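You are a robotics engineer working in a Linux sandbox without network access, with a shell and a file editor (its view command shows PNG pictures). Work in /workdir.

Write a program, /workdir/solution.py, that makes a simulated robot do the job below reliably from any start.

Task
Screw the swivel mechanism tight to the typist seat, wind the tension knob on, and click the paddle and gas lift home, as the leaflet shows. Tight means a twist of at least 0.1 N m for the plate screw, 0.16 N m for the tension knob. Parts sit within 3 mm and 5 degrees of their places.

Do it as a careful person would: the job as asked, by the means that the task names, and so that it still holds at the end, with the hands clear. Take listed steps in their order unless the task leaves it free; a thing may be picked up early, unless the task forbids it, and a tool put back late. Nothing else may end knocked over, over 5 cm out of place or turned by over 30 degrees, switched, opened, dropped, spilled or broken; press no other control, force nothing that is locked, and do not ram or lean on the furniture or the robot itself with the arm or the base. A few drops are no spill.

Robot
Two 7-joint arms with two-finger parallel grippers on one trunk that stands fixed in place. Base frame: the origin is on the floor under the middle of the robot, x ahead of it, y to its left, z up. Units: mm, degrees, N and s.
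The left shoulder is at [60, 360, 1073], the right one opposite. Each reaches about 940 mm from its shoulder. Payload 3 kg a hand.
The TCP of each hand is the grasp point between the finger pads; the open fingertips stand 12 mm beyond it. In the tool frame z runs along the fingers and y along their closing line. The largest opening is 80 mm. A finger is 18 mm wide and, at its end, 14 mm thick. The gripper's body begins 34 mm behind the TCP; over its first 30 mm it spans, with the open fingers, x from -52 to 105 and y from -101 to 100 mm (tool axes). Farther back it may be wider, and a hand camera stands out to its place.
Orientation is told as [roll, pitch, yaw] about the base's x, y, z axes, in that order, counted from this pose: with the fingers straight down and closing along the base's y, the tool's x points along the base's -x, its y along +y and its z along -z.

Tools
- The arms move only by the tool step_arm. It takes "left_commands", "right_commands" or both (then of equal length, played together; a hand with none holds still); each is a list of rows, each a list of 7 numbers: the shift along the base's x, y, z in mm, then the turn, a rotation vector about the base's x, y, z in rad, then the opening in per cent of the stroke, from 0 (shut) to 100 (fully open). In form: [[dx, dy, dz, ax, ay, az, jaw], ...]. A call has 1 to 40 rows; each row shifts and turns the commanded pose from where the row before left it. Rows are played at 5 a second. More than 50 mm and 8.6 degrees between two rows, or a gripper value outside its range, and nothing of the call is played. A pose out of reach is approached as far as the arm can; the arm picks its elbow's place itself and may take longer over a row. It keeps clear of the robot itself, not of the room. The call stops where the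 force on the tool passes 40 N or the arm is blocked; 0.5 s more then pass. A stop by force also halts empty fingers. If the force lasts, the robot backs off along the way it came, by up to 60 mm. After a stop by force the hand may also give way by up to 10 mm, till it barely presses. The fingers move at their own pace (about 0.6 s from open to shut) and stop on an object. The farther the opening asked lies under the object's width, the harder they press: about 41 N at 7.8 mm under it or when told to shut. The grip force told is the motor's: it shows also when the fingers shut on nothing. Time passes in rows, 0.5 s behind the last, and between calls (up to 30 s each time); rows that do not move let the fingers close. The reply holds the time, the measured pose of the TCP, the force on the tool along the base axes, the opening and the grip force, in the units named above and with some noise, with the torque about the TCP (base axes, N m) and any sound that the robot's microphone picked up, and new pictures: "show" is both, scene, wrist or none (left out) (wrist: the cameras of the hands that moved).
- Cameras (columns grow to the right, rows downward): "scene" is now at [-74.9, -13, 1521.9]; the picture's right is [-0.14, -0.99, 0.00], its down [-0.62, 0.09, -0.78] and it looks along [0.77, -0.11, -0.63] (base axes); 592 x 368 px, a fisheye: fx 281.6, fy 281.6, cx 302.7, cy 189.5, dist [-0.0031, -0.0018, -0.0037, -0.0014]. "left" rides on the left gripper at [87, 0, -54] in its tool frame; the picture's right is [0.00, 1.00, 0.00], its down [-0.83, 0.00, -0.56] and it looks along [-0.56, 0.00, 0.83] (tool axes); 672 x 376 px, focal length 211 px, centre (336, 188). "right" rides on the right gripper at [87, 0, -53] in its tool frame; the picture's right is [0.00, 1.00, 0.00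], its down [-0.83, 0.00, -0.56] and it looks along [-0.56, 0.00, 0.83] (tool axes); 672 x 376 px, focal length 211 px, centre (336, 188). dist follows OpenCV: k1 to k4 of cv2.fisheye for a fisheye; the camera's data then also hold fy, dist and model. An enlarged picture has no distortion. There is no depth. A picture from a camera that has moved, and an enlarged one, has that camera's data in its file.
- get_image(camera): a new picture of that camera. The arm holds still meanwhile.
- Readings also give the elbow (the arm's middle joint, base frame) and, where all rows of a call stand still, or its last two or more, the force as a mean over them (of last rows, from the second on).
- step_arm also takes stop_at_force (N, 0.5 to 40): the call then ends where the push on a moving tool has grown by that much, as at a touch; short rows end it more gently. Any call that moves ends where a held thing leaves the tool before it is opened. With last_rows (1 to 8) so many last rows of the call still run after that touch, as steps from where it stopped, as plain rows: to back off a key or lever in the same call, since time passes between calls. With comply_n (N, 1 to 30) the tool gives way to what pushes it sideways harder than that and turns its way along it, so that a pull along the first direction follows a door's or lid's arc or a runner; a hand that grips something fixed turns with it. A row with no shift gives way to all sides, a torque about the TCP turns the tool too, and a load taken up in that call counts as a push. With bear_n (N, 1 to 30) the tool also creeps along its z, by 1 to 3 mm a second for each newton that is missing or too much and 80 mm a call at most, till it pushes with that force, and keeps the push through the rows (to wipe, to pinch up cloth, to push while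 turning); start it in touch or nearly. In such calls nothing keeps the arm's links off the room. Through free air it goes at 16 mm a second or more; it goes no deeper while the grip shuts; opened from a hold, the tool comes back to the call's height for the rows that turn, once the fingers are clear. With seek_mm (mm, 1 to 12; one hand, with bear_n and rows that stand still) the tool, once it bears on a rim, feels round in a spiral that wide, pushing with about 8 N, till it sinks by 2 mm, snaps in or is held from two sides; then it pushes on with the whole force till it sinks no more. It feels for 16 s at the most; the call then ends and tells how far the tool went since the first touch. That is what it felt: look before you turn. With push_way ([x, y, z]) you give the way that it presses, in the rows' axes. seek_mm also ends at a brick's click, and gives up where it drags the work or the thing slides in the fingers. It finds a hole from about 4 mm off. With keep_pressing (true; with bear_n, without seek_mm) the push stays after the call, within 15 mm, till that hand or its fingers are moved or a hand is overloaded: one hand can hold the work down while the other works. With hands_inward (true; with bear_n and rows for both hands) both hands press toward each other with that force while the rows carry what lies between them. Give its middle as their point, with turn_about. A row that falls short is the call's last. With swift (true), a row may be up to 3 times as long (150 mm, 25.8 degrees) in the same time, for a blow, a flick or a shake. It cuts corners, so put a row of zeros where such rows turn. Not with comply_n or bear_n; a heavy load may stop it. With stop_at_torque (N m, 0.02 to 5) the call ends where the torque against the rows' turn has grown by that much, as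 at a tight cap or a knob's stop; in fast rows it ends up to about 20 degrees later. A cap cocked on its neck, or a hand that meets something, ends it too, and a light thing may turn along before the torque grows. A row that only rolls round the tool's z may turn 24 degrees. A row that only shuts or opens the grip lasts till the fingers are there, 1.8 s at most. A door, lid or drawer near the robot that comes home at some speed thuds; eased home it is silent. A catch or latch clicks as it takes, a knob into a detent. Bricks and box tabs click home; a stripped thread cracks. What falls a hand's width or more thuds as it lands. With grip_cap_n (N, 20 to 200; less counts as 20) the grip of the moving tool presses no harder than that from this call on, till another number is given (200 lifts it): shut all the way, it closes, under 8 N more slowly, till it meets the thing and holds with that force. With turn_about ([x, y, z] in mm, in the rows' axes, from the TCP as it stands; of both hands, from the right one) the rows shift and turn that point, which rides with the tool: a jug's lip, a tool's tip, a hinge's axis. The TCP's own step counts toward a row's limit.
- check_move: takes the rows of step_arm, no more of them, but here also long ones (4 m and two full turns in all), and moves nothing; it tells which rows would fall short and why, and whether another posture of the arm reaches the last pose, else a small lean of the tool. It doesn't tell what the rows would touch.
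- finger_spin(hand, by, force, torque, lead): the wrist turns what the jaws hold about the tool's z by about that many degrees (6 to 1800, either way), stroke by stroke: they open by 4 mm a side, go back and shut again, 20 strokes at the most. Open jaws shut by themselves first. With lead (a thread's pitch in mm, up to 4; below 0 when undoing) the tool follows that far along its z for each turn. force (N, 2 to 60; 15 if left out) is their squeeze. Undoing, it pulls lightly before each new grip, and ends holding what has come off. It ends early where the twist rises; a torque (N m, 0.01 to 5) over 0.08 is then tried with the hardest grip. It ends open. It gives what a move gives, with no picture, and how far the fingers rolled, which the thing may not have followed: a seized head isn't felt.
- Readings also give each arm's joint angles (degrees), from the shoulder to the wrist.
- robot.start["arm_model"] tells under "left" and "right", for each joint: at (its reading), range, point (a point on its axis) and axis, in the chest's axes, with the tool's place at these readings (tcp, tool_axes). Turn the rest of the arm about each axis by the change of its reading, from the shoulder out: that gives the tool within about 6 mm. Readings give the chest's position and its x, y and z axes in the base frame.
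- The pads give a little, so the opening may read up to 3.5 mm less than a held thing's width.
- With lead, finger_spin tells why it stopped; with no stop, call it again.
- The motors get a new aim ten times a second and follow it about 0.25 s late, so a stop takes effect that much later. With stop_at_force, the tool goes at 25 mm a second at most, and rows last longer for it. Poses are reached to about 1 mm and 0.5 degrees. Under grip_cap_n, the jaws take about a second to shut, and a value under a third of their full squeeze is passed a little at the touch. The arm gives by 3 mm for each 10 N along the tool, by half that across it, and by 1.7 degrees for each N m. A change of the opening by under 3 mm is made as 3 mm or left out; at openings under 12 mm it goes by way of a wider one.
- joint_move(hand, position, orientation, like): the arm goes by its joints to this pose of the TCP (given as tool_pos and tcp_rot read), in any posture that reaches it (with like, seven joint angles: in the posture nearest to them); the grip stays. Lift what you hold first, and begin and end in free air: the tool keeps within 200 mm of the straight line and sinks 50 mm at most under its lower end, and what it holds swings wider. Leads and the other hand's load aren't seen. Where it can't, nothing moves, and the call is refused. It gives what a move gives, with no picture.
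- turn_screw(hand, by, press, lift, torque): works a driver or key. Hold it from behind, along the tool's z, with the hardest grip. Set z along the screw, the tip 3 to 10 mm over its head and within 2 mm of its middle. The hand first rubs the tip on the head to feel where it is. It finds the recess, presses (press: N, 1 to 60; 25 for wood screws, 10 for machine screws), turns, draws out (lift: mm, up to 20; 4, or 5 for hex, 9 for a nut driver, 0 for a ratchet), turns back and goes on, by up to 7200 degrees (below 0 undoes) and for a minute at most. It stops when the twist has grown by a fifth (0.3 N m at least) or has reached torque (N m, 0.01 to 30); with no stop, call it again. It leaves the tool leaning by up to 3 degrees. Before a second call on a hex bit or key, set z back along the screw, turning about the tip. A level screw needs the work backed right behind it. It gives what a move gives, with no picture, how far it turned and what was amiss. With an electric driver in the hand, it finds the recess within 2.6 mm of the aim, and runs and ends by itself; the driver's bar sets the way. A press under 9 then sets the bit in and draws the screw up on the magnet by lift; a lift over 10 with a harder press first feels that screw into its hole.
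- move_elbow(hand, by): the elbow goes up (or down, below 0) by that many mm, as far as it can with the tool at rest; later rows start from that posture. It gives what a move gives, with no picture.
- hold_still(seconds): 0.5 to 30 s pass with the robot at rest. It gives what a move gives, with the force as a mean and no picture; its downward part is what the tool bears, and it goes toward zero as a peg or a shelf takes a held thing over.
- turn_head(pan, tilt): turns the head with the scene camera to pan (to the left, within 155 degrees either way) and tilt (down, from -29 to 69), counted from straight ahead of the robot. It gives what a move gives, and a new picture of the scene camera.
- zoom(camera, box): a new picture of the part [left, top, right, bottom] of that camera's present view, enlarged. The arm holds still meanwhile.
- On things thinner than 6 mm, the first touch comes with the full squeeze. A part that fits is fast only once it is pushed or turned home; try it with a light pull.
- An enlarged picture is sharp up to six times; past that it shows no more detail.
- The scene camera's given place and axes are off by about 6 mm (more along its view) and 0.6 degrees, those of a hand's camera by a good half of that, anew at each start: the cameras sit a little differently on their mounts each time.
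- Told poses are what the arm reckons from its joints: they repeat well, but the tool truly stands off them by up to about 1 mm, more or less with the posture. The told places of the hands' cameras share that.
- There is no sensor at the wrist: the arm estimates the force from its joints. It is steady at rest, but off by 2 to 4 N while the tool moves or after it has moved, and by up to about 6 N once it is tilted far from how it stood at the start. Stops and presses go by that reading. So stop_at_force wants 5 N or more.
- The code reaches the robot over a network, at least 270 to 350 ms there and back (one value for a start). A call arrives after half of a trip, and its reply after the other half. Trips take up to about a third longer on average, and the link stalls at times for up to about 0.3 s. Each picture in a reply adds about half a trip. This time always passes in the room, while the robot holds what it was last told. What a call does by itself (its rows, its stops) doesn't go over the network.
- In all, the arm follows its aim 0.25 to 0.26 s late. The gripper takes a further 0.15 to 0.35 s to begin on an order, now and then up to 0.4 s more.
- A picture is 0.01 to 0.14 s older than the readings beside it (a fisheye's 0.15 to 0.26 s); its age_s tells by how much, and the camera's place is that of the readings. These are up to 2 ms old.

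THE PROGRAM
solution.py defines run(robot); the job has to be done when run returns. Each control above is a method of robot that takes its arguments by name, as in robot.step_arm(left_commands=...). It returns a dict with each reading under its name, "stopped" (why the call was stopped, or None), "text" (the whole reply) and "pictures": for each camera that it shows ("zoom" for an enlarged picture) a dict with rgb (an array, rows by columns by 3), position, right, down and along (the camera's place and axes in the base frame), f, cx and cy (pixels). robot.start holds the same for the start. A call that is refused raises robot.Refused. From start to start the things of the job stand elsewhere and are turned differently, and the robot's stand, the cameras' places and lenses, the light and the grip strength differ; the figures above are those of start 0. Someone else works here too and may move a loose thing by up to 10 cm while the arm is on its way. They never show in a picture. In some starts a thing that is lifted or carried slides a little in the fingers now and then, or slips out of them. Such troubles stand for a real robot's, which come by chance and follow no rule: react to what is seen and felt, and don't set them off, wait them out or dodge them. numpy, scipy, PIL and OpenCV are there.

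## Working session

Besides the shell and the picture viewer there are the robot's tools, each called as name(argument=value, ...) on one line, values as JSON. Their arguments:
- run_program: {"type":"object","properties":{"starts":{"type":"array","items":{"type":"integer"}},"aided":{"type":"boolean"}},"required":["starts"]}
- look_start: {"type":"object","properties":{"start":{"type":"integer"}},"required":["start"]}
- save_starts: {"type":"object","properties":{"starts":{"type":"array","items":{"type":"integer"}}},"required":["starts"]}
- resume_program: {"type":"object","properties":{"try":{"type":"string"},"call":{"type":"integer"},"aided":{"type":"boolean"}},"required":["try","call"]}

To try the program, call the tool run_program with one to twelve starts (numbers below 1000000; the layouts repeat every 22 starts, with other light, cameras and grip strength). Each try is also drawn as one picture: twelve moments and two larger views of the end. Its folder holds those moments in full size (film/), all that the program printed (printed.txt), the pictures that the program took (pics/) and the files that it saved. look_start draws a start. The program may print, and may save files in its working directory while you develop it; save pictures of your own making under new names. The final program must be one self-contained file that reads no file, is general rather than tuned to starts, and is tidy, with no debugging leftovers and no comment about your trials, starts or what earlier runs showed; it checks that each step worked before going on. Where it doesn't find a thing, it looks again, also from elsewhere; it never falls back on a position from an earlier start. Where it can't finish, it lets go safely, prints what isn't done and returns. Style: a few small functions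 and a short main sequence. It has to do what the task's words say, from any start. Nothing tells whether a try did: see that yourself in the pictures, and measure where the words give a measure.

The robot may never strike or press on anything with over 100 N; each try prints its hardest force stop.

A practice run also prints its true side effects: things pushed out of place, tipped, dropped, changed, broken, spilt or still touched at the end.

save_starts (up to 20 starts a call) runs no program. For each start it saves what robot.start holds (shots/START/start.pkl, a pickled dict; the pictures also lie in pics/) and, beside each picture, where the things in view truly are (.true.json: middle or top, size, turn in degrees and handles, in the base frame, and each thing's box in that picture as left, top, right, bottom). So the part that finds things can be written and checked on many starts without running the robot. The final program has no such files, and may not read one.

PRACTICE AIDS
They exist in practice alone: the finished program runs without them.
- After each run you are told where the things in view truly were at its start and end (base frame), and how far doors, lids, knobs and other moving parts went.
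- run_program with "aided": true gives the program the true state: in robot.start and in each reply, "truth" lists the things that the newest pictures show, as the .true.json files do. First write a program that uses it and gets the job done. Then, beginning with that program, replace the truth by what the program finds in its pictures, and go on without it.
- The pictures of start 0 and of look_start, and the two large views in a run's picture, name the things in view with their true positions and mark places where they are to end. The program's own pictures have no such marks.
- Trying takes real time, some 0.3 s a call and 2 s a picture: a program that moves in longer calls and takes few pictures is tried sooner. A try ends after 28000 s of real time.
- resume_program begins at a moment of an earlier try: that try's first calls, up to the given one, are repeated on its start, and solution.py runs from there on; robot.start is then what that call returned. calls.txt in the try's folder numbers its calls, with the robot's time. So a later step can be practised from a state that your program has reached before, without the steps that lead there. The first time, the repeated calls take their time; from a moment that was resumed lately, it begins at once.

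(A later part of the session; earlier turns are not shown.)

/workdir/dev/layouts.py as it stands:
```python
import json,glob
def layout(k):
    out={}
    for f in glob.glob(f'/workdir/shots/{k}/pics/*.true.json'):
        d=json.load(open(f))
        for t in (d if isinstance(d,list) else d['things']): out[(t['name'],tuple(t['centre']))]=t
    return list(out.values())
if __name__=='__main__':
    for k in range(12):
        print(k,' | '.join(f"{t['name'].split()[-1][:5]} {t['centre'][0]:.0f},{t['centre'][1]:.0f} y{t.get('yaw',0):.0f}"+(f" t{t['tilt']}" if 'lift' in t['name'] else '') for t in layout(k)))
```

```bash
cd /workdir; cat src/f_find.py src/j_finish.py
```

```text
# ---------------------------------------------------------------- finding things

def inserts_in(view, seat, window=5.0):
    """The seat's brass inserts that the view shows, by their number."""
    gold, found = view.gold(), {}
    for k, guess in enumerate(apply(seat, HOLES)):
        image, grid = view.plan(gold, guess, window + 13, 0.5)
        spots = round_spots(image, 0.5, (4.5, 7.5), (9, 12))[26:-26, 26:-26]
        centre = fit_circle(view, gold, grid[26:-26, 26:-26].reshape(-1, 3)[spots.argmax()], 8, 2)
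        if centre is not None:
            found[k] = centre
    return found


def seat_in(view, near, half):
    """The seat's pose from the pattern of its inserts, or None."""
    image, grid = view.plan(view.warmth() + view.light() / 3, near, half, 1.5)
    spots = cv2.dilate(round_spots(image, 1.5, (0, 8), (11, 20)), np.ones((3, 3)))
    dark = blur(np.nan_to_num(view.plan(view.shade(), near, half, 1.5)[0], nan=-9), 12)
    pose, strength = match_pattern(spots * (dark > np.percentile(dark, 60)), grid, HOLES, np.arange(0, 360, 1.5))
    return pose if strength > 0.1 else None


def driver_in(view, near, half):
    """Roughly the point of the bench under the red driver, whose top is its highest red in the view; or None."""
    _, labels, stats, _ = cv2.connectedComponentsWithStats(view.red())
    for k in 1 + np.argsort(-stats[1:, cv2.CC_STAT_AREA]):
        left, top, width, height, _ = stats[k]
        pixel = np.array([np.nonzero(labels[top:top + width // 2] == k)[1].mean(), top + width / 3])
        foot = view.cast(apply(view.pose, np.r_[(pixel - view.centre) / view.f, 1]), near[2] + 226) - [0, 0, 226]
        if height > 1.5 * width and (abs(foot - near)[:2] < half).all():
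            return foot
    return None


def cross_in(view, z):
    """The middle of the white cross on the driver's red top, or None."""
    _, labels, stats, middles = cv2.connectedComponentsWithStats(1 - view.red(), connectivity=4)
    light, areas = view.light(), stats[:, cv2.CC_STAT_AREA] * ((view.pose[2, 3] - z) / view.f) ** 2
    for k in np.nonzero((areas > 15) & (areas < 150))[0]:
        if light[labels == k].mean() > np.median(light[labels == 0]) + 0.3:
            return view.cast(apply(view.pose, np.r_[(middles[k] + 0.5 - view.centre) / view.f, 1]), z)
    return None


def overview(scene):
    """Find the seat and the driver's station with the head camera."""
    for pan, tilt in ((0, 42), (-12, 38), (12, 46), (-25, 42)):
        scene.robot.turn_head(pan=pan, tilt=tilt)
        view = View(scene.robot.zoom(camera='scene', box=[170, 70, 440, 290])['pictures']['zoom'])
        scene.seat = seat_in(view, np.array([740, 0, BENCH_HEIGHT + SEAT_HEIGHT]), (260, 400))
        foot = None if scene.seat is None else driver_in(view, at(scene.seat) - [0, 270, SEAT_HEIGHT], (250, 220))
        if foot is not None:
            scene.station = shift(*foot + [22, 0, 0])
            scene.driver.pose = scene.station @ DRIVER.rests[0]
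            return
    raise Trouble('the seat and the driver were not found')


def fit_mount(arm, sights, seat, top=None):
    """Set the camera's error on its mount from sights of the inserts; gives the seat's pose."""
    def misses(x):
        holes = apply(seat @ level(*x[6:]), HOLES)
        terms = [[0.1 * x[2] if top is None else 3 * (seat[2, 3] + x[8] - top)]]
        for view, k, pixel in sights:
            view.pose = view.told @ nudge(x[:6])
            terms.append((view.project(holes[k]) - pixel) * length(holes[k] - at(view.pose)) / view.f)
        return np.concatenate(terms)
    fit = least_squares(misses, np.zeros(10), loss='cauchy', f_scale=0.5)
    if np.median(abs(fit.fun)) > 0.4:
        raise Trouble('the views of the inserts do not agree')
    arm.mount = nudge(fit.x[:6])
    return seat @ level(*fit.x[6:])


def calibrate(scene, arm):
    """Learn how the hand's camera sits and how high the bench is, by looking at the seat and touching it."""
    outward, sights = arm.outward(at(scene.seat)), []
    for distance, spin in ((230, 0), (200, -130), (200, 130), (130, 130), (130, 0), (130, -130)):
        aimed = hand_at(at(scene.seat), outward + 180, 25) @ turn('z', 180 - 135 * arm.sign + spin)
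        travel(scene, arm, arm.drawn_in(aimed @ shift(z=-distance)))
        view = arm.shoot(at(scene.seat), 120 if sights else 200)
        scene.seat = scene.seat if sights else seat_in(view, at(scene.seat), 220)
        if scene.seat is None:
            raise Trouble('the seat was lost')
        sights += [(view, k, view.project(centre)) for k, centre in inserts_in(view, scene.seat, 14).items()]
    if len(sights) < 14:
        raise Trouble('too few of the inserts were seen')
    scene.seat = fit_mount(arm, sights, scene.seat)
    touch = hand_at(at(scene.seat) + [0, 0, FINGERTIP], outward + 180) @ shift(100)
    arm.opening = 20
    travel(scene, arm, shift(z=30) @ touch)
    if not arm.feel(shift(z=-30) @ touch):
        raise Trouble('the seat was not felt')
    top = arm.pose[2, 3] - FINGERTIP
    arm.move(shift(z=20) @ arm.aim)
    scene.seat, arm.bench = fit_mount(arm, sights, scene.seat, top), top - SEAT_HEIGHT


def find_driver(scene):
    arm = scene.right
    for slant, side in ((0, 0), (20, 180), (20, 90)):
        top = cross_in(look(scene, arm, at(scene.driver.pose), 70, slant, side), arm.bench + DRIVER.rests[0][2, 3])
        if top is not None:
            scene.driver.pose = shift(*top)
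            return
    raise Trouble('the driver was not found')


def extent(part):
    return length(np.vstack(part.pieces)).max()


def cloud(part):
    """Points on and inside a part."""
    return np.vstack([piece.mean(0) + share * (piece[::3] - piece.mean(0))
                      for piece in part.pieces for share in (1, 0.6, 0.2)])


def faint(scene, thing, point):
    return thing.part.faint[int(scene.inside(point)[0] > 0)]


def spins(part, pose, span):
    """The pose, turned on its level by up to so much either way, unless that makes no difference to its outline."""
    if part in (KNOB, LIFT, SCREW) and abs(pose[2, 2]) > 0.99:
        return [pose]
    return [spun(pose, yaw) for yaw in range(-span, span + 1, 6)]


def refined(view, part, pose):
    """The pose of a resting part, shifted and turned on its level till its outline fits the view."""
    def place(x):
        return shift(*x[:2]) @ spun(pose, x[2])
    turns, windows = len(spins(part, pose, 6)) > 1, np.multiply((4, 2, 1), part.grain)
    if part is LIFT and turns:
        pose, windows = darkest(view, map(place, product(*[range(-12, 13, 2)] * 2, range(-20, 21, 2)))), (3, 2)
    return fit_outline(view, part.pieces, place, [0.02, 0.02, 0.02 if turns else 9], windows)


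def possible(scene, view, thing, pose):
    """Whether the thing could be seen at the pose: it is not hidden there, nor is the place taken.

    The inserts and the round letter on the seat's label look like a screw that stands on its head.
    """
    taken = [at(other.pose) for other in scene.things() if other.part is thing.part and other is not thing]
    clear = list(np.linspace(at(pose) + 4 * UP, at(view.pose), 40))
    if thing.part is SCREW and pose[2, 2] < -0.9:
        taken += list(apply(scene.seat, [*HOLES, LABEL]))
    if thing.part is LIFT:
        clear += list(apply(pose, [-20 * UP, 20 * UP, 50 * UP]) - 13 * UP)
    return gap(scene.solids(thing), clear).min() > 0 and max(scene.inside(at(pose))) > -3 \
        and all(length(at(pose) - point) > 14 for point in taken)


def matches(scene, arm, view, thing, near, reach):
    """Scores and poses, the best first, at which the thing may rest on the level of a point.

    Before it has been handled, only the gas lift may rest in more than one way.
    """
    part, found, last = thing.part, [], 0 if thing.pose is None else yaw_of(thing.pose)
    for rest in part.rests[:1] if thing.pose is None and part is not LIFT else part.rests:
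        poses = spins(part, level(*near, last) @ rest, 87 if part is KNOB else 177)
        found += [(score, pose) for score, pose in match_shape(view, part, poses, reach)[:20]
                  if abs(scene.floor(arm, at(pose))[2] - near[2]) < 9 and possible(scene, view, thing, pose)]
    return sorted(found, key=lambda match: -match[0])


def right_way_up(view, part, pose):
    """The pose, turned over if the view shows the bore of the knob or the slot of the paddle."""
    if part not in (KNOB, PADDLE) or pose[2, 2] < 0.9:
        return pose
    radius, over = (3, KNOB_UPSIDE_DOWN) if part is KNOB else (1, PADDLE_UPSIDE_DOWN)
    image, _ = view.plan(view.light(), apply(pose @ over, [0, 0, 0]), 14, 0.25)
    spots = round_spots(image, 0.25, (0, radius), (2 * radius + 2, 8.5))[44:-44, 44:-44]
    return pose @ over if spots.min() < -0.5 else pose


def glances(scene, arm, thing, near, angles):
    """Look closely at a point, from the least hidden angles first; gives the best score and pose in each view."""
    part, reach, others = thing.part, 15 + extent(thing.part) / 4, scene.solids(thing)

    def hidden(angle):
        line = near + np.outer(np.arange(15, 200, 5), apply(turn('yz', *angle), UP))
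        return angle[0] / 6 - min(gap(others, line).min(), 9)
    for angle in sorted(angles, key=hidden):
        view = look(scene, arm, near, reach + extent(part), *angle)
        found = matches(scene, arm, view, thing, near, reach)
        yield (found[0][0], right_way_up(view, part, refined(view, part, found[0][1]))) if found else (0, None)


def inspect(scene, arm, thing, point, looks=1):
    """Look whether the thing rests at a point, and note its pose if so.

    A faint match counts where the thing was before, or where a view from the side agrees.
    """
    near, sides = scene.floor(arm, point), range(0, 360, 45)
    middle, least, play = cloud(thing.part).mean(0), faint(scene, thing, near), 2 + extent(thing.part) / 15

    def witnesses():
        yield thing.pose
        score, other = next(glances(scene, arm, thing, near, product([33], sides)))
        yield other if score > least else None
    for score, pose in islice(glances(scene, arm, thing, near, [(0, 0), *product((17, 33), sides)]), looks):
        if score > thing.part.sure or score > least and any(
                other is not None and apart(other, pose, [middle]) < play for other in witnesses()):
            thing.pose = pose
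            return True
    return False


def tiles(scene, arm, near, radius, half, seat_too):
    """Points that cover the bench, and the seat's top if asked, outward from a point."""
    steps = np.arange(-5, 6) * 1.25 * half
    for x, y in sorted(product(steps, steps), key=lambda step: np.hypot(1.3 * step[0], step[1])):
        tile = near + [x, y, 0]
        on_seat, on_bench = scene.inside(tile)
        if np.hypot(x, y) < radius and length(tile - arm.shoulder) < 1050:
            if on_seat < half / 2 and on_bench > -half / 2:
                yield np.array([*tile[:2], arm.bench])
            if on_seat > -half / 2 and seat_too:
                yield np.array([*tile[:2], arm.bench + SEAT_HEIGHT])


def search(scene, arm, things, near, radius, sides=((0, 0), (25, 180), (25, -90))):
    """Look for like things around a point, first from above and then at a slant; tells whether all were found."""
    part, missing = things[0].part, list(things)
    half, seat_too = min(250 * part.grain, 230), things[0].pose is not None
    for (slant, side), tile in product(sides, tiles(scene, arm, near, radius, half, seat_too)):
        view = look(scene, arm, tile, half, slant, side)
        for score, pose in matches(scene, arm, view, missing[0], tile, 1.3 * half)[:6]:
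            if score > faint(scene, missing[0], tile) and possible(scene, view, missing[0], pose) \
                    and inspect(scene, arm, missing[0], at(pose)):
                missing.pop(0)
                if not missing:
                    return True
    return False


def found_near(scene, arm, thing, radius):
    """Look at the thing where it was, and around there if it is gone."""
    return thing.pose is not None and (inspect(scene, arm, thing, at(thing.pose), 2)
                                       or search(scene, arm, [thing], at(thing.pose), radius))


def find(scene, arm, thing):
    """Find a thing near its last place, or else anywhere on the bench."""
    if not found_near(scene, arm, thing, 300) and not any(
            search(scene, each, [thing], apply(scene.station, [-100, 250 + 280 * each.sign, 0]), 450)
            for each in (arm, scene.other(arm))):
        raise Trouble(f'the {thing.part.name} was not found')


def find_seat(scene, arm):
    """Measure the pose of the seat: by the mechanism once that is on it, before that by its inserts."""
    if scene.mechanism.fitted:
        was = scene.mechanism.pose
        find(scene, arm, scene.mechanism)
        seen, scene.mechanism.pose = scene.mechanism.pose, was
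        return scene.move_seat(seen @ inverse(was) @ scene.seat)
    for slant in (0, 15, 25):
        near = scene.floor(arm, at(scene.seat))
        view = look(scene, arm, near, 110 + 4 * slant, slant, yaw_of(arm.aim) + 120)
        rough = seat_in(view, near, 220)
        found = {} if rough is None else inserts_in(view, rough)
        if len(found) == len(HOLES):
            return scene.move_seat(fit_level(HOLES, np.array(list(found.values()))))
    raise Trouble('the inserts of the seat were not seen')


def survey(scene):
    """Find all that the job needs."""
    for arm in scene.arms:
        arm.move(shift(z=max(arm.home[2, 3] - arm.aim[2, 3], 0)) @ arm.aim, arm.home)
    overview(scene)
    calibrate(scene, scene.left)
    for thing, ahead in ((scene.mechanism, -130), (scene.paddle, 50), (scene.knob, 50)):
        search(scene, scene.left, [thing], apply(scene.station, [ahead, 580, 0]), 450)
    calibrate(scene, scene.right)
    find_driver(scene)
    scene.station = scene.driver.pose @ inverse(DRIVER.rests[0])
    search(scene, scene.right, [scene.lift], apply(scene.station, [-170, -100, 0]), 300)
    search(scene, scene.right, scene.screws, apply(scene.station, [-225, 0, 0]), 450, [(0, 0)])
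    for thing in (scene.mechanism, scene.knob, scene.paddle, scene.lift):
        if thing.pose is None:
            find(scene, scene.left, thing)


def bring_over(scene, thing, place, goals, grips, mark):
    """Bring a thing over the pin at a place, whose end looks like the mark; gives the arm and its pose as they meet."""
    turn_up(scene, thing)
    arm, goal = fetch(scene, thing, goals, grips)
    end = sight(scene, arm, goal @ inverse(arm.held), mark, place)
    return arm, shift(*end - at(goal)) @ goal @ inverse(arm.held)


def touch_top(scene, thing):
    """Lay shut fingers on the top of a fitted part; gives the arm and how much higher than expected it is."""
    top = apply(thing.pose, np.vstack(thing.part.pieces).max(0) * UP)
    arm, solids = scene.nearer(top), scene.solids(thing)
    arm.opening = 0
    for lean, yaw in product((0, 10, 20, 30), (180, 135, 225)):
        hand = hand_at(top, arm.outward(top) + yaw, lean) @ shift(z=-FINGERTIP)
        if free(solids, arm, hand) and arm.reaches(shift(z=20) @ hand):
            travel(scene, arm, shift(z=20) @ hand)
            if arm.feel(shift(z=-15) @ hand):
                return arm, arm.pose[2, 3] - hand[2, 3]
            break
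    thing.fitted = False
    raise Trouble(f'the {thing.part.name} was not felt in its place')


def upright_grips(thing, floor):
    return [grip for grip in grips_from_above(thing, floor) if (thing.pose @ grip.pose)[2, 2] < -0.999]


def wind_knob(scene):
    """Set the knob on the stud, spin it till the twist rises, and feel that it has gone down."""
    knob = scene.knob
    find_seat(scene, scene.nearer(at(scene.seat)))
    stud = scene.mechanism.pose @ shift(*STUD)
    if not knob.fitted:
        arm, hand = bring_over(scene, knob, stud, turns_at(stud), upright_grips, circle(3))
        mate(arm, hand, (0, 0, 0), 1.5, 15, (5,))
        arm.load = None
        for _ in range(7):
            knob.fitted = 'torque asked' in arm.use('finger_spin', by=1800, force=15, torque=0.3, lead=1.25)['text']
            if knob.fitted:
                break
        else:
            arm.load = knob
            raise Trouble('the knob did not catch its thread')
        knob.pose = stud @ shift(z=-KNOB_TRAVEL)
        let_go(arm, 58)
    arm, high = touch_top(scene, knob)
    let_go(arm, 0)
    if high > 5:
        raise Trouble('the knob is tight before it is down')


def press_home(scene, thing):
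    """Press on the top of a part, harder and harder, till it snaps home."""
    arm, _ = touch_top(scene, thing)
    for force in (15, 22, 30):
        if not scene.heard('snap', 'click'):
            arm.bear(force)
    if not scene.heard('snap', 'click'):
        arm.feel(shift(z=-6) @ arm.aim, force=15, step=0.3)
    else:
        arm.ease()
    let_go(arm, 0)
    if not scene.heard('snap', 'click'):
        raise Trouble(f'the {thing.part.name} did not click home')


def side_grips(paddle, floor):
    return [grip for grip in grips_from_above(paddle, floor) if abs(grip.pose[0, 1]) > 0.9 and grip.pose[1, 3] < 20]


def fit_paddle(scene):
    paddle = scene.paddle
    find_seat(scene, scene.nearer(at(scene.seat)))
    if not paddle.fitted:
        tab = scene.mechanism.pose @ shift(*TAB)
        arm, hand = bring_over(scene, paddle, tab, [(tab @ turn('z', -90), 0)], side_grips, TAB_END)
        mate(arm, hand, (0, 0, 0), 5, 25, (4,))
        arm.bear(10)
        arm.ease()
        if not 11 < hand[2, 3] - arm.pose[2, 3] < 23:
            raise Trouble('the paddle did not go on its tab')
        let_go(arm, 34)
        paddle.fitted = True
    press_home(scene, paddle)


def fit_lift(scene):
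    if not scene.lift.fitted:
        find_seat(scene, scene.right)
        sink_lift(scene, apply(scene.mechanism.pose, SOCKET))
        scene.lift.fitted = True
    press_home(scene, scene.lift)
```

```bash
cd /workdir; cat src/h_steps.py src/d_arm.py
```

```text
# ---------------------------------------------------------------- making ready

def level_grips(screw, floor):
    """The ways to take a lying screw by its head with the hand nearly in line with it."""
    return [Grip(low_grip(screw, [0, 0, 0], floor, 8.5, yaw_of(screw.pose) + 180, -lean), 22, (8, 12), -lean)
            for lean in (72, 66, 60)]


def lies_ready(scene, screw):
    """Whether the screw lies at the near edge of the seat, its head toward the robot."""
    seat, half = scene.squared_seat()
    pose = inverse(seat) @ screw.pose
    return abs(pose[0, 3] + half[0] - 30) < 12 and abs(pose[1, 3]) < 100 and pose[0, 2] < -0.92


def edge_places(scene, screw):
    """The free places for a screw along the near edge of the seat, clear of the lever and rather not on the label."""
    seat, half = scene.squared_seat()
    taken = [at(other.pose) for other in scene.screws if other is not screw and other.pose is not None]
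    taken += [apply(scene.seat, TAB * [1, 1, 0])]
    poses = [seat @ level(30 - half[0], y, 0, 180) @ SCREW.rests[0] for y in (-84, -42, 0, 42, 84)]
    return [(pose, length(at(pose) - at(seat)) / 8 + 12 * (length(at(pose) - apply(scene.seat, LABEL)) < 25))
            for pose in poses if length(np.subtract(taken, at(pose))).min() > 32]


def seat_holds(scene, pull, *but):
    """Poses of both shut hands from which they have room to slide the seat so far; or None.

    To draw it near they press on its top, for any other way they take it between them.
    """
    seat, half = scene.squared_seat()
    solids, on_top = scene.solids('seat', *but), pull[0] < 0
    out, down, yaws = (-50, 0, (90, -90)) if on_top else (19, -22, (-90, 90))
    for ahead, roll in product((-50, -75, -98, -25, 0, 30), (0, 15, 30)):
        poses = [[seat @ shift(ahead, arm.sign * (half[1] + out), down) @ turn('y', -roll)
                  @ hand_at((0, 0, FINGERTIP), yaw * arm.sign) for yaw in yaws] for arm in scene.arms]
        hands = [[pose for pose in each if all(free(solids, arm, shift(*share * pull) @ pose, 0) for share in SHARES)]
                 for arm, each in zip(scene.arms, poses)]
        if all(hands):
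            return [each[0] for each in hands]
    return None


def move_both(scene, step, rows, **options):
    """Shift both hands by so many equal steps, the first for the left hand and the second for the right."""
    commands = {}
    for arm, each in zip(scene.arms, step):
        commands.update(arm.commands(shift(*each * k) @ arm.aim for k in range(1, rows + 1)))
    stopped = scene.left.call('step_arm', **commands, **options)['stopped']
    for arm in scene.arms:
        arm.aim = arm.pose
    return stopped


def draw_seat(scene, hands, pull):
    """Press both hands on the seat and slide it; the arms give, so they go a little farther than it should."""
    inward = np.array([[0, -1.0, 0], [0, 1.0, 0]]) @ scene.squared_seat()[0][:3, :3].T
    way, rows = np.array([-UP, -UP]) if pull[0] < 0 else inward, int(np.ceil(length(pull) / 4))
    park(scene, scene.right)
    for arm, pose in zip(scene.arms, hands):
        arm.opening = 0
        cross(scene, arm, shift(z=12 * (pull[0] < 0)) @ pose)
    if pull[0] < 0:
        press = dict(bear_n=15, push_way=[0, 0, -1])
        if not all(arm.feel(shift(z=-8) @ pose) for arm, pose in zip(scene.arms, hands)):
            raise Trouble('the seat was not felt')
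    else:
        middle = (at(scene.left.pose) - at(scene.right.pose)) / 2
        press = dict(bear_n=25 if pull[0] else 8, hands_inward=True, turn_about=middle.tolist())
        move_both(scene, 2 * way, 5)
    move_both(scene, 0 * way, 6, **press)
    stopped = move_both(scene, [pull / rows] * 2, min(rows + 3, 40), **press)
    move_both(scene, -3 * way, 6)
    move_both(scene, [15 * UP] * 2, 5)
    scene.move_seat(shift(*pull * (0.5 if stopped else 0.95)) @ scene.seat)


def seat_meets(scene, pull, points, least):
    """Whether the seat comes nearer to some points than the least gap, and than it is now, when it is slid."""
    body = SEAT * [1, 1, 2] + 50 * UP
    gaps = [gap([solid(shift(*share * pull) @ scene.seat, body, 60)], points).min() for share in SHARES]
    return min(gaps) < min(gaps[0] - 1, least)


def can_slide(scene, pull):
    fixed = apply(scene.station, np.vstack([FIXTURES[name] for name in ('rack', 'strip', 'block')]))
    return scene.inside(at(scene.seat) + pull)[1] > SAFE_ON_BENCH and not seat_meets(scene, pull, fixed, -8)


def slide_seat(scene, goal):
    """Slide the seat's middle to a place, along one axis at a time; parts that are in the way are set aside."""
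    for _ in range(8):
        pull = np.r_[goal - at(scene.seat)[:2], 0]
        pull *= abs(pull) == abs(pull).max()
        if length(pull) < 12:
            return
        if not can_slide(scene, pull):
            break
        hands = seat_holds(scene, pull)
        blockers = [thing for thing in scene.loose() if seat_meets(scene, pull, thing.points(), 6)
                    or (not hands and seat_holds(scene, pull, thing))]
        if blockers:
            track = [solid(shift(*share * pull) @ scene.seat, SEAT * [1.3, 1.1, 1]) for share in SHARES]
            set_aside(scene, blockers[0], *track)
        elif hands:
            draw_seat(scene, hands, pull)
            find_seat(scene, scene.nearer(at(scene.seat)))
    raise Trouble('the seat could not be moved')


def beside(scene, screw, distance):
    """The loose parts within a distance of a screw."""
    return [thing for thing in scene.loose() if gap(thing.solids(), at(screw.pose)) < distance]


def clear_from(scene, screw, thing):
    set_aside(scene, thing, solid(screw.pose, box(*[(-90, 90)] * 3)))


def find_screw(scene, arm, screw):
    """A screw that is not seen may lie under the gas lift, which is then moved away."""
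    if not found_near(scene, arm, screw, 200):
        lift = scene.lift
        if screw.pose is not None and lift in beside(scene, screw, 70 + 100 * scene.tries):
            clear_from(scene, screw, lift)
        elif screw.pose is None and scene.tries:
            set_aside(scene, lift, *(solid(lift.pose, 1.5 * piece) for piece in LIFT.pieces))
        find(scene, arm, screw)


def make_room(scene, screw):
    """Move what keeps the hand from a screw, a loose part or the seat; or else draw the screw into the open."""
    arm, (seat, half) = scene.nearer(at(screw.pose)), scene.squared_seat()
    spot = apply(inverse(seat), at(screw.pose)) * [1, 1, 0]
    beyond = abs(spot) - np.r_[half, 999]
    away = -30 * np.sign(spot) * (beyond == beyond.max())
    near = beside(scene, screw, 130)
    culprits = [thing for thing in near if takeable(scene, arm, screw, thing)]
    slides = 0 < beyond.max() < 110 and can_slide(scene, away)
    if not culprits and slides and scene.tries % 2 == 0 and takeable(scene, arm, screw, 'seat'):
        slide_seat(scene, (at(seat) + away)[:2])
    elif not culprits and not beside(scene, screw, 35) and drag(scene, arm, screw):
        find_screw(scene, arm, screw)
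    elif near:
        clear_from(scene, screw, (culprits + beside(scene, screw, 35) + near)[0])
    elif slides:
        slide_seat(scene, (at(seat) + away)[:2])
    else:
        raise Trouble('a screw lies where no hand can take it')


def lay_ready(scene, screw, looker):
    """Bring a screw to the near edge of the seat; one that had to be taken or laid askew needs a second go."""
    find_screw(scene, looker, screw)
    for _ in range(9):
        if lies_ready(scene, screw):
            return
        places = edge_places(scene, screw)
        askew = [(spun(pose, yaw), cost) for pose, cost in places for yaw in range(30, 360, 30)]
        arms = sorted(scene.arms, key=lambda arm: length(at(screw.pose) - arm.shoulder) + 100 * arm.sign)
        for goals, arm in product((places, askew), arms):
            if carry(scene, arm, screw, goals):
                find(scene, arm, screw)
                break
        else:
            make_room(scene, screw)
    raise Trouble('a screw could not be laid ready')


def lay_screws(scene):
    """Those that can be taken as they lie come first, those that have not been seen come last."""
    def rank(screw):
        return 2 if screw.pose is None else not takeable(scene, scene.right, screw)
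    find_seat(scene, scene.right)
    for _ in scene.screws:
        waiting = [screw for screw in scene.screws if screw.pose is None or not lies_ready(scene, screw)]
        if waiting:
            screw = min(waiting, key=rank)
            lay_ready(scene, screw, scene.right if screw.pose is None else scene.nearer(at(screw.pose)))


def bring_seat_near(scene):
    """Slide the seat to where the arms reach all of its holes."""
    find_seat(scene, scene.nearer(at(scene.seat)))
    (x, y), (rack_x, rack_y) = at(scene.seat)[:2], at(scene.station)[:2]
    slide_seat(scene, np.minimum((x, y), (max(655, rack_x - 174), max(70, rack_y + 245))))


# ---------------------------------------------------------------- the arms

CAMERA = np.array([[0, -0.829, -0.559, 87], [1, 0, 0, 0], [0, -0.559, 0.829, -54], [0, 0, 0, 1]])
STROKE, FINGERTIP, WRIST_ASIDE, LONGEST_STRETCH = 80.0, 12.5, 88.0, 714.0
PLAIN_POSTURE = [0, -20, 0, 140, 0, 60, 0]
HAND = np.vstack([box((-18, 0, 18), np.linspace(-94, 94, 15), (-34,)), box((-20, 20), (-102, 102), (-45, -75, -105)),
                  box((-20, 20), (-60, -30, 30, 60), (-65, -100)), box((-52, -36), (-17, 0, 17), (-45, -63, -82)),
                  *(box([x], (-13, 0, 13), [z]) for x, z in ((95, -48), (73, -61), (107, -68), (84, -81), (55, -80))),
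                  box((35, 62), (-80,), (-106, -145)), box((80,), (-50,), (-106, -145)),
                  *(ring(*each, count=12) for each in ((45, -112), (46, -140), (55, -170), (62, -210), (62, -260)))])


def fingers(opening):
    inner = opening / 2
    return np.vstack([box((-9, 0, 9), (-inner - thickness, -inner, inner, inner + thickness), (z,))
                      for z, thickness in ((FINGERTIP, 14), (3, 14), (-6, 16), (-20, 26))])


class Arm:
    """One arm with its gripper and its camera."""

    def __init__(self, robot, side, readings, sounds):
        self.robot, self.side, self.readings, self.sounds = robot, side, readings, sounds
        self.sign = 1 if side == 'left' else -1
        self.shoulder = np.add(readings['chest position'], readings['arm_model'][side]['point'][0])
        self.mount, self.bench = np.eye(4), BENCH_HEIGHT
        self.opening, self.aim = min(self.width, STROKE), self.pose
        self.home, self.load, self.held = hand_at((350, 450 * self.sign, 1150), 180), None, None

    @property
    def pose(self):
        return shift(*self.readings[self.side + '_tool_pos']) @ turn('xyz', *self.readings[self.side + '_tcp_rot']) \
            @ turn('y', 180)

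    @property
    def width(self):
        return self.readings[self.side + '_gripper_width']

    @property
    def force(self):
        return np.array(self.readings[self.side + '_contact_force'])

    @property
    def winding(self):
        """How far the shoulder, the upper arm or the forearm has rolled."""
        return max(map(abs, self.readings[self.side + '_joint angles'][:5:2]))

    def call(self, control, **arguments):
        reply = getattr(self.robot, control)(**arguments)
        self.readings.update(reply)
        self.sounds += [line for line in reply['text'].splitlines() if line.startswith('heard')]
        return reply

    def use(self, control, **arguments):
        """A control that moves this hand by itself."""
        reply = self.call(control, hand=self.side, **arguments)
        self.aim = self.pose
        return reply

    def outward(self, point):
        return bearing(point - self.shoulder)

    def wrist(self, pose):
        """Where the wrist lies when it is turned toward the shoulder."""
        flange = apply(pose, [0, 0, -207])
        aside = np.cross(pose[:3, 2], np.cross(self.shoulder - flange, pose[:3, 2]))
        return flange + WRIST_ASIDE * aside / length(aside)

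    def overreach(self, pose):
        return length(self.wrist(pose) - self.shoulder) - LONGEST_STRETCH

    def split(self, pose):
        """The tool's lean as a rotation vector, and its yaw from the middle of the last joint's range."""
        axis = np.cross([0, 0, -1], pose[:3, 2])
        lean = axis / max(length(axis), 1e-9) * np.degrees(np.arctan2(length(axis), -pose[2, 2]))
        return lean, wrap(yaw_of(nudge(np.r_[0, 0, 0, -lean]) @ pose) - self.outward(at(pose)) - 135 * self.sign)

    def reaches(self, pose):
        """A hand that is nearly level has to point away from the shoulder, or the forearm would lie low."""
        level_inward = pose[2, 2] > -0.6 and abs(wrap(bearing(pose[:3, 2]) - self.outward(at(pose)))) > 70
        return self.overreach(pose) <= 0 and abs(self.split(pose)[1]) <= 150 and not level_inward

    def path(self, start, end, step=40.0, rows=1):
        """Poses along a straight move, one for each row; the hand turns the way that its last joint allows."""
        (lean0, yaw0), (lean1, yaw1) = self.split(start), self.split(end)
        yaw0, yaw1 = (yaw + self.outward(at(pose)) + 135 * self.sign for yaw, pose in ((yaw0, start), (yaw1, end)))
        if abs(wrap(yaw1 - yaw0)) < 15:
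            yaw1 = yaw0 + wrap(yaw1 - yaw0)
        angle = abs(yaw1 - yaw0) + length(lean1 - lean0)
        count = int(np.ceil(max(length(at(end) - at(start)) / step, angle / min(8, step), rows)))
        return [nudge(np.r_[at(start) + s * (at(end) - at(start)), lean0 + s * (lean1 - lean0)])
                @ hand_at((0, 0, 0), yaw0 + s * (yaw1 - yaw0)) for s in np.arange(1, count + 1) / count]

    def drawn_in(self, pose):
        """The pose, moved toward the shoulder as far as the arm's length demands."""
        inward = (self.shoulder - self.wrist(pose)) * [1, 1, 0]
        return shift(*inward / length(inward) * 1.1 * max(self.overreach(pose), 0)) @ pose

    def commands(self, poses):
        poses = [self.aim] + list(poses)
        return {self.side + '_commands': [
            [*map(float, at(b) - at(a)), *map(float, Rotation.from_matrix(b[:3, :3] @ a[:3, :3].T).as_rotvec()),
             float(self.opening / STROKE * 100)] for a, b in zip(poses, poses[1:])]}

    def can_follow(self, poses):
        """Whether the joints allow all of these poses, one after the other."""
        some = poses[::-1][::len(poses) // 40 + 1][::-1]
        return 'every row is in reach' in self.robot.check_move(**self.commands(some))['text']

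    def arrived(self, goal, reply):
        """Keep track of the commanded pose; after a stop or a push it is the measured one."""
        near = not reply['stopped'] and length(at(self.pose) - at(goal)) < 1.2
        self.aim = shift(*0.25 * (at(self.pose) - at(goal))) @ goal if near else self.pose

    def play(self, poses, **options):
        for first in range(0, len(poses), 40):
            part = poses[first:first + 40]
            reply = self.call('step_arm', **self.commands(part), **options)
            self.arrived(part[-1], reply)
            if reply['stopped'] or 'out of reach' in reply['text']:
                break
        return reply

    def follow(self, poses):
        stopped = self.play(poses)['stopped']
        if not stopped and 3 < length(at(self.pose) - at(poses[-1])) < 45:
            stopped = self.play(self.path(self.aim, poses[-1], 8))['stopped']
        if stopped:
            raise Trouble(f'the {self.side} hand was stopped: {stopped}')
        if apart(self.pose, poses[-1], 40 * np.eye(3)) > 8:
            raise OutOfReach(f'the {self.side} hand did not get where it should')

    def move(self, *goals, step=40.0):
        self.follow([pose for a, b in zip((self.aim,) + goals, goals) for pose in self.path(a, b, step)])

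    def unwind(self):
        """Lift the hand into free air and take it home by its joints, into the plain posture."""
        self.play(self.path(self.aim, self.drawn_in(shift(z=max(self.home[2, 3] - self.aim[2, 3], 0)) @ self.aim)))
        for ahead in (0, 120):
            with suppress(self.robot.Refused):
                position = apply(shift(ahead), at(self.home)).tolist()
                self.use('joint_move', position=position, orientation=[0, 0, 0], like=PLAIN_POSTURE)
                return

    def settle(self, goal, tip=(0, 0, 0)):
        """Come down on a pose until the readings show that a point in the tool's frame is over its place."""
        for _ in range(8):
            aim = shift(*(goal - self.pose)[:3, :3] @ tip) @ goal
            self.move(shift(z=2) @ aim, aim, step=3)
            if length((apply(self.pose, tip) - apply(goal, tip))[:2]) <= 0.35:
                break

    def feel(self, goal, force=6, step=1.0):
        """Move slowly; tells whether something was touched on the way."""
        stopped = self.play(self.path(self.aim, goal, step), stop_at_force=force)['stopped']
        if stopped and 'force' not in stopped:
            raise Trouble(f'the {self.side} hand was stopped: {stopped}')
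        return bool(stopped)

    def press(self, force, poses, **options):
        """Push straight down with a force while going through some poses."""
        self.play(poses, bear_n=force, push_way=[0, 0, -1], **options)
        self.aim = self.pose

    def bear(self, force, rows=8, **options):
        self.press(force, [self.aim] * rows, **options)

    def ease(self):
        """Take a push off again."""
        self.bear(2)

    def grip(self, opening):
        self.opening = opening
        self.play([self.aim] * 4)
        return self.width

    def shoot(self, point, half):
        """An enlarged picture that shows so many mm to each side of a point."""
        seen = apply(inverse(self.pose @ CAMERA @ self.mount), point)
        size = np.array([336.0, 188.0])
        reach = size * np.clip(211 * half / max(seen[2], 1) / size[1], 1 / 6, 1)
        middle = np.clip(size + 211 * seen[:2] / max(seen[2], 1), reach, 2 * size - reach)
        reply = self.robot.zoom(camera=self.side, box=[*map(float, middle - reach), *map(float, middle + reach)])
        return View(reply['pictures']['zoom'], self.mount)
```

```bash
cd /workdir; ls runs/058_start76 runs/058_start71; cat dev/fake.py; cat dev/hooks.py | head -80
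```

```text
runs/058_start71:
calls.txt
ck_bring_seat_near.pkl
ck_drive_screws.pkl
ck_fit_paddle.pkl
ck_lay_screws.pkl
ck_place_mechanism.pkl
ck_set_screws.pkl
ck_survey.pkl
ck_wind_knob.pkl
film
film.png
pics
printed.txt
solution.py
v

runs/058_start76:
calls.txt
ck_bring_seat_near.pkl
ck_drive_screws.pkl
ck_lay_screws.pkl
ck_place_mechanism.pkl
ck_set_screws.pkl
ck_survey.pkl
film
film.png
pics
printed.txt
solution.py
v
# kinematic stand-in for planning tests: perception is replaced by the stored poses
exec(open('/workdir/dev/off.py').read())
import time
class Fake:
    Refused=type('Refused',(Exception,),{})
    def __init__(s,readings): s.start=dict(readings); s.r=dict(readings); s.n=0; s.rows=0; s.worst=-999; s.truth=[]
    def joint_move(s,**k): s.r[k["hand"]+"_joint angles"]=[0]*7; return dict(s.r,stopped=None,text="")
    def check_move(s,**k): return dict(text='every row is in reach')
    def step_arm(s,**k):
        s.n+=1
        for side in('left','right'):
            rows=k.get(side+'_commands') or []
            assert len(rows)<=40
            for r in rows:
                assert length(r[:3])<=50.01 and length(r[3:6])<=np.radians(8.6),r
                s.r[side+'_tool_pos']=np.add(s.r[side+'_tool_pos'],r[:3])
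                s.r[side+'_tcp_rot']=(Rotation.from_rotvec(r[3:6])*Rotation.from_euler('xyz',s.r[side+'_tcp_rot'],degrees=True)).as_euler('xyz',degrees=True)
                s.r[side+'_gripper_width']=r[6]*.8; s.rows+=1
        return dict(s.r,stopped=None,text='')
def take(scene,arm,thing,grip):
    arm.opening=grip.opening
    travel(scene, arm, backed(thing.pose @ grip.pose))
    arm.feel(thing.pose@grip.pose,step=4); arm.grip(np.mean(grip.widths))
    arm.load,arm.held=thing,inverse(grip.pose); LOG.append(f'{arm.side[0]}:{thing.part.name.split()[-1]}({grip.cost:.0f})')
def find(scene,arm,thing): look(scene,arm,scene.floor(arm,at(thing.pose)),15+1.25*extent(thing.part))
def found_near(*a): return True
def find_seat(scene,arm): look(scene,arm,at(scene.seat),110)
Arm.shoot=lambda s,p,h:None
LOG=[]
h=open('/workdir/dev/hooks.py').read()
exec(h[h.index('def allthings'):h.index('def wrapf')].replace("p=Proxy(robot,S['n']); p.start=S['readings']","p=Fake(S['readings'])"))
def why(scene,arm,pose,opening,*but):
    names=[n for n in FIXTURES]+['seat']+[t.part.name for t in scene.things() for _ in t.solids()]
    out=[(round(room([s],arm,pose,opening),1),n) for s,n in zip(scene.solids(),names)]
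    return sorted(out)[:3],round(arm.overreach(pose)),round(arm.split(pose)[1])
from layouts import layout
def make(k,rng):
    S=pickle.load(open(f'/workdir/shots/{k}/start.pkl','rb')); scene=Scene(Fake(S)); T={}
    for t in layout(k): T.setdefault(t['name'],[]).append(t)
    g=lambda n:T[n][0]; c=lambda n:g(n)['centre'][:2]
    scene.seat=level(*c('typist seat'),795,g('typist seat')['yaw'])
    scene.station=shift(*c('electric cross screwdriver'),740); scene.driver.pose=scene.station@DRIVER.rests[0]
    scene.mechanism.pose=level(*c('swivel mechanism'),740,g('swivel mechanism')['yaw'])@shift(-24)
    scene.knob.pose=shift(*c('tension knob'),740)
    scene.paddle.pose=level(*c('lever paddle'),740,g('lever paddle')['yaw']-90)@shift(0,-29)
    l=g('short gas lift'); scene.lift.pose=level(*l['centre'][:2],740,l['yaw']+(0 if k==0 else 81 if k==5 else rng.uniform(0,360)))@LIFT.rests[0 if l['tilt']>45 else 1]@shift(z=19*(l['tilt']>45))
    scene.screws=[Thing(SCREW,level(*t['centre'][:2],740,rng.uniform(0,360))@shift(5.7)@SCREW.rests[0]) for t in T['plate screw']]
    for a in scene.arms: a.move(a.home)
    return scene
def why2(scene,arm,pose,opening,but=()):
    names=[n for n in FIXTURES]+['seat']+[t.part.name for t in scene.things() if t not in but for _ in t.solids()]
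    P=np.vstack([HAND,fingers(opening)]); out=[]
    for s,n in zip(scene.solids(*but),names):
        g=gap([s],apply(pose,P)); out.append((round(float(g.min()),1),n,P[g.argmin()].round().astype(int).tolist()))
    return [o for o in sorted(out) if o[0]<5]

_draw=draw_seat
def draw_seat(scene,hands,way): LOG.append(f'seat{way[:2].round()}'); _draw(scene,hands,way)
_drag=drag
def drag(scene,arm,thing):
    f=Arm.feel; Arm.feel=lambda s,goal,**k:(f(s,goal,**k),True)[1]
    try: r=_drag(scene,arm,thing)
    finally: Arm.feel=f
    LOG.append(f'drag {thing.part.name} {r}'); return r


# ======== dev hooks
import pickle, os, sys, time, traceback
from PIL import Image
np.set_printoptions(precision=1, suppress=True, linewidth=220)
TRUE={}; SHOTS=[0]; VERBOSE=[1]
def say(*a):
    if VERBOSE[0]: print(*a,flush=True)
LIMIT=[3800]
class Enough(BaseException): pass
class Proxy:
    def __init__(s,robot,n=0): s.robot,s.n,s.start,s.Refused,s.truth=robot,n,robot.start,robot.Refused,[]
    def __getattr__(s,name):
        f=getattr(s.robot,name)
        def g(**k):
            s.n+=1; r=f(**k); s.last=r
            if r.get('clock',0)>LIMIT[0]: raise Enough
            if name in('zoom','get_image','turn_head'): s.truth=r.get('truth',[])
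            extra=' | '.join(l for l in r['text'].split('\n') if l.startswith(('heard','stopped','fingers','strokes','sank','seek','went')))
            if (r.get('stopped') and 'as much as was asked' not in r['stopped']) or 'heard' in extra or (name=='step_arm' and 'out of reach' in r['text']) or name in('finger_spin','joint_move') or 'seek_mm' in k: say(f'   #{s.n} {name} >',brief(r))
            return r
        return g
def brief(r):
    return ' | '.join(l for l in r['text'].split('\n') if not l.startswith(('left_','right_','chest','head','clock','left joints','right joints','stops so','truth')))[:330]+(str([[int(q) for q in r[h+'_joint angles']] for h in ('left','right')]) if 'out of reach' in r['text'] and 'left_joint angles' in r else '')
_shoot=Arm.shoot
def shoot(self,point,half):
    v=_shoot(self,point,half); v.truth=self.robot.truth; v.n=self.robot.n
    os.makedirs('v',exist_ok=True)
    pickle.dump(dict(rgb=v.rgb.astype(np.uint8),f=v.f,centre=v.centre,told=v.told,pose=v.pose,point=point,half=half,tcp=self.pose,held=self.held,width=self.width,side=self.side,bench=self.bench,truth=v.truth,by=[f.name for f in traceback.extract_stack()[-5:-1]]),open(f'v/{v.n:04d}.pkl','wb'))
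    return v
Arm.shoot=shoot
def draw(view,name,pieces=None,pose=None,marks=()):
    im=view.rgb.astype(np.uint8).copy()
    if pieces is not None:
        for u in view.project(apply(pose,outline(view,pieces,pose,5)[0])): cv2.circle(im,(int(u[0]),int(u[1])),0,(255,0,255),-1)
    for m in marks:
        u=view.project(m); cv2.drawMarker(im,(int(u[0]),int(u[1])),(0,255,0),cv2.MARKER_CROSS,9)
    Image.fromarray(im).save(f'd{view.n:04d}_{name}.png')
def true(scene,name,near=None,cam=None):
    if cam: scene.robot.get_image(camera=cam)
    T=[t for t in scene.robot.truth if name in t['name']]
    if near is not None: T=sorted(T,key=lambda t:length(np.array(t['centre'])-near))[:1]
    return [(t['centre'],t.get('yaw'),t.get('tilt')) for t in T]
def pp(pose): return 'None' if pose is None else f'{at(pose)} y{yaw_of(pose):.1f}'
def show(a,tag=''):
    r=a.readings; h=a.side
    say(tag,'#',a.robot.n,r['clock'],r[h+'_tool_pos'],r[h+'_tcp_rot'],'F',r[h+'_contact_force'],'w',a.width,'q',[int(q) for q in r[h+'_joint angles']])
PARTS={p.name:p for p in (MECHANISM,SCREW,KNOB,PADDLE,LIFT,DRIVER)}
def allthings(scene): return [scene.mechanism,scene.knob,scene.paddle,scene.lift,scene.driver,*scene.screws]
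def checkpoint(scene,name):
    T=allthings(scene)
    S=dict(n=scene.robot.n,scene={k:v for k,v in vars(scene).items() if isinstance(v,(np.ndarray,int,float,set))},things=[{k:v for k,v in vars(t).items() if k!='part'} for t in T],
           arms=[dict({k:v for k,v in vars(a).items() if k not in('robot','readings','load','sounds')},load=T.index(a.load) if a.load else None) for a in scene.arms],readings={k:v for k,v in scene.left.readings.items() if k not in('pictures','truth')})
    pickle.dump(S,open(f'ck_{name}.pkl','wb')); say('CHECKPOINT',name,'call',S['n'],'clock',scene.left.readings['clock'])
def restore(robot,path):
    S=pickle.load(open(path,'rb')); p=Proxy(robot,S['n']); p.start=S['readings']; scene=Scene(p); vars(scene).update(S['scene']); T=allthings(scene)
    for t,d in zip(T,S['things']): vars(t).update(d)
    for a,d in zip(scene.arms,S['arms']): vars(a).update(d); a.load=None if d['load'] is None else T[d['load']]
    return scene
def wrapf(name,after):
    f=globals()[name]
    def g(*a,**k):
        r=f(*a,**k); after(r,*a,**k); return r
    globals()[name]=g
wrapf('overview',lambda r,s:say('overview',pp(s.seat),at(s.station)))
wrapf('calibrate',lambda r,s,a:say('calibrate',a.side,at(a.mount),Rotation.from_matrix(a.mount[:3,:3]).as_rotvec(degrees=True).round(2).tolist(),pp(s.seat),true(s,'seat')))
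wrapf('find_driver',lambda r,s:say('driver',at(s.station),true(s,'electric')))
wrapf('matches',lambda r,s,a,v,t,near,reach:VERBOSE[0]>1 and say('  matches',v.n,t.part.name,near[:2].round(),[(round(float(c),2),*at(p)[:2].round().tolist()) for c,p in r[:3]]))
wrapf('carry',lambda r,s,a,t,g:say(' carried',r,a.side,t.part.name,'#',s.robot.n))
wrapf('inspect',lambda r,s,a,t,p,*k:say(' inspect',s.robot.n,t.part.name,r,pp(t.pose) if r else p,true(s,t.part.name,p)))
wrapf('sink_lift',lambda r,s,m:say(' sunk',at(s.lift.pose),true(s,'lift',cam='right')))
wrapf('drag_by_rod',lambda r,s,a,t:say(" dragged",at(s.lift.pose),bearing(s.lift.pose[:3,2]),true(s,'lift',cam='right')))
wrapf('take',lambda r,s,a,t,g:(say(' take',a.side,t.part.name,pp(t.pose),'lean',a.split(a.pose)[0][:2].round(),'cost',round(g.cost,1),'w',a.width,'#',s.robot.n)))
wrapf('move_both',lambda r,s,*a,**k:r and say('  both',r,at(s.left.pose),s.left.force,at(s.right.pose),s.right.force))
wrapf('find_seat',lambda r,s,a:say('seat',a.side,pp(s.seat),true(s,'seat')))
wrapf('misfit',lambda r,s,a:say('  misfit',round(r,2),(at(s.mechanism.pose)-at(s.seat))[:2],round(yaw_of(s.mechanism.pose)-yaw_of(s.seat),2),true(s,'mechanism')))
wrapf('drive',lambda r,s,t,*a:say('  driven #',s.robot.n,t.fast,round(t.pose[2,3]-s.right.bench-58,1)))

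def wrapm(name,after):
```

```bash
cd /workdir; sed -n 80,200p dev/hooks.py | cut -c1-260; cat dev/full.py dev/build.sh; grep -n -A40 "CHECKPOINT drive_screws" runs/058_start76/printed.txt | cut -c1-200 | head -50
```

```text
def wrapm(name,after):
    f=getattr(Arm,name)
    def g(self,*a,**k):
        r=f(self,*a,**k); after(r,self,*a,**k); return r
    setattr(Arm,name,g)
def caller(): return traceback.extract_stack()[-4].name
wrapm('feel',lambda r,a,goal,**k:(VERBOSE[0]>1 or caller() not in ('close_on','put')) and say('   feel',caller(),'#',a.robot.n,r,at(a.pose)-at(goal),a.force))
wrapm('bear',lambda r,a,f,**k:caller() not in ('ease','drive') and say('   bear',caller(),f,at(a.pose),a.force))
wrapf('head_in',lambda r,v,p,kn,st:say('   head',v.n,None if r is None else (at(inverse(p)@r),np.degrees((inverse(p)@r)[:2,2]))))
wrapf('shape_in',lambda r,v,part,p,reach:(part is BIT or (r is None and part.sure!=0.55) or reach==8) and say('   shape',part.name,v.n,None if r is None else r-at(p),[round(float(m[0]),2) for m in match_shape(v,part,[p],reach)[:2]]))
wrapf('touch_top',lambda r,s,t:say('  top',t.part.name,r[0].side,round(r[1],1),true(s,t.part.name,cam=r[0].side)))
wrapf('peer',lambda r,s,a,k:say('  peer',k,a.side,'#',s.robot.n,r[0],None if r[1] is None else (r[1]-apply(s.mechanism.pose,HOLES[k]))[:2],None if r[2] is None else (r[2]-r[1])[:2]))
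_mate=mate
def mate(arm,hand,*a):
    try: _mate(arm,hand,*a)
    finally: say('  mate',arm.load.part.name,'#',arm.robot.n,at(arm.pose)-at(hand))
wrapf('recover',lambda r,s:say(' RECOVERED #',s.robot.n))
def logged(step):
    def g(scene):
        try: step(scene)
        except Exception as e:
            say('TROUBLE #',scene.robot.n,' < '.join(f.name for f in traceback.extract_tb(e.__traceback__)[::-1] if f.name!='g'))
            if not isinstance(e,Trouble): traceback.print_exc()
            raise
        checkpoint(scene,step.__name__)
    g.__name__=step.__name__; return g
STEPS=[(w,logged(f)) for w,f in STEPS]
_run,_Scene=run,Scene
def guarded(robot):
    try: _run(robot)
    except Enough: say('DEV TIME LIMIT')
def run(robot): guarded(Proxy(robot))
def here(robot,*paths):
    for p in paths:
        S=pickle.load(open('/workdir/runs/'+p,'rb'))
        if abs(S['readings']['clock']-robot.start['clock'])<0.2: return p
def resume(robot,path,first=None):
    """go on after the checkpoint's step"""
    global Scene,STEPS
    scene=restore(robot,'/workdir/runs/'+path); names=[f.__name__ for _,f in STEPS]
    STEPS=STEPS[names.index(first) if first else names.index(path.split('ck_')[1][:-4])+1:]
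    Scene=lambda r:scene
    guarded(robot)

#!/bin/bash
# dev/build.sh experiment.py  -> solution.py for practice; without argument the plain program
cd /workdir
if [ -z "$1" ]; then cat src/*.py > solution.py; else cat src/*.py dev/hooks.py "$@" > solution.py; fi
python3 -m py_compile solution.py
121:CHECKPOINT drive_screws call 409 clock 982.9
122- inspect 412 mechanism True [657.7  75.7 794.6] y-88.4 []
123-seat left [656.8  75.5 794.6] y-88.4 []
124- inspect 414 knob True [944.5 363.4 739.6] y0.0 []
125- inspect 416 knob True [944.4 364.4 739.6] y0.0 []
126- inspect 421 knob False [944.4 364.4 739.6] []
127-TROUBLE # 421 take < pick < carry < fetch < bring_over < wind_knob
128-wind_knob: the knob is no longer where it was
129-   #426 joint_move > 
130- RECOVERED # 426
131- inspect 428 mechanism True [657.4  76.  794.6] y-88.4 []
132-seat left [656.6  75.7 794.6] y-88.3 []
133- inspect 432 knob False [944.4 364.4 739.6] []
134- inspect 436 knob True [1001.3  435.4  739.6] y0.0 []
135- inspect 438 knob True [999.9 435.4 739.6] y0.0 []
136- carried False left knob # 438
137-TROUBLE # 438 fetch < bring_over < wind_knob
138-wind_knob: no hand finds a way to bring the knob to its place
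139- RECOVERED # 441
140- inspect 443 mechanism True [657.6  75.6 794.6] y-88.4 []
141-seat left [656.8  75.3 794.6] y-88.4 []
142- inspect 446 knob True [1000.   435.6  739.6] y0.0 []
143- inspect 448 knob True [1000.4  434.2  739.6] y0.0 []
144- carried False left knob # 448
145-TROUBLE # 448 fetch < bring_over < wind_knob
146-wind_knob: no hand finds a way to bring the knob to its place
147- RECOVERED # 451
148- inspect 453 mechanism True [657.6  75.4 794.6] y-88.4 []
149-seat left [656.8  75.2 794.6] y-88.3 []
150- inspect 456 knob True [999.8 435.3 739.6] y0.0 []
151- inspect 458 knob True [999.8 435.5 739.6] y0.0 []
152- carried False left knob # 458
153-TROUBLE # 458 fetch < bring_over < wind_knob
154-wind_knob: no hand finds a way to bring the knob to its place
155- RECOVERED # 461
156- inspect 463 mechanism True [657.5  76.  794.6] y-88.3 []
157-seat left [656.6  75.7 794.6] y-88.3 []
158- inspect 465 knob True [1000.7  435.1  739.6] y0.0 []
159-   #468 joint_move > 
160- inspect 470 knob True [1000.1  435.2  739.6] y0.0 []
161- carried False left knob # 470
```

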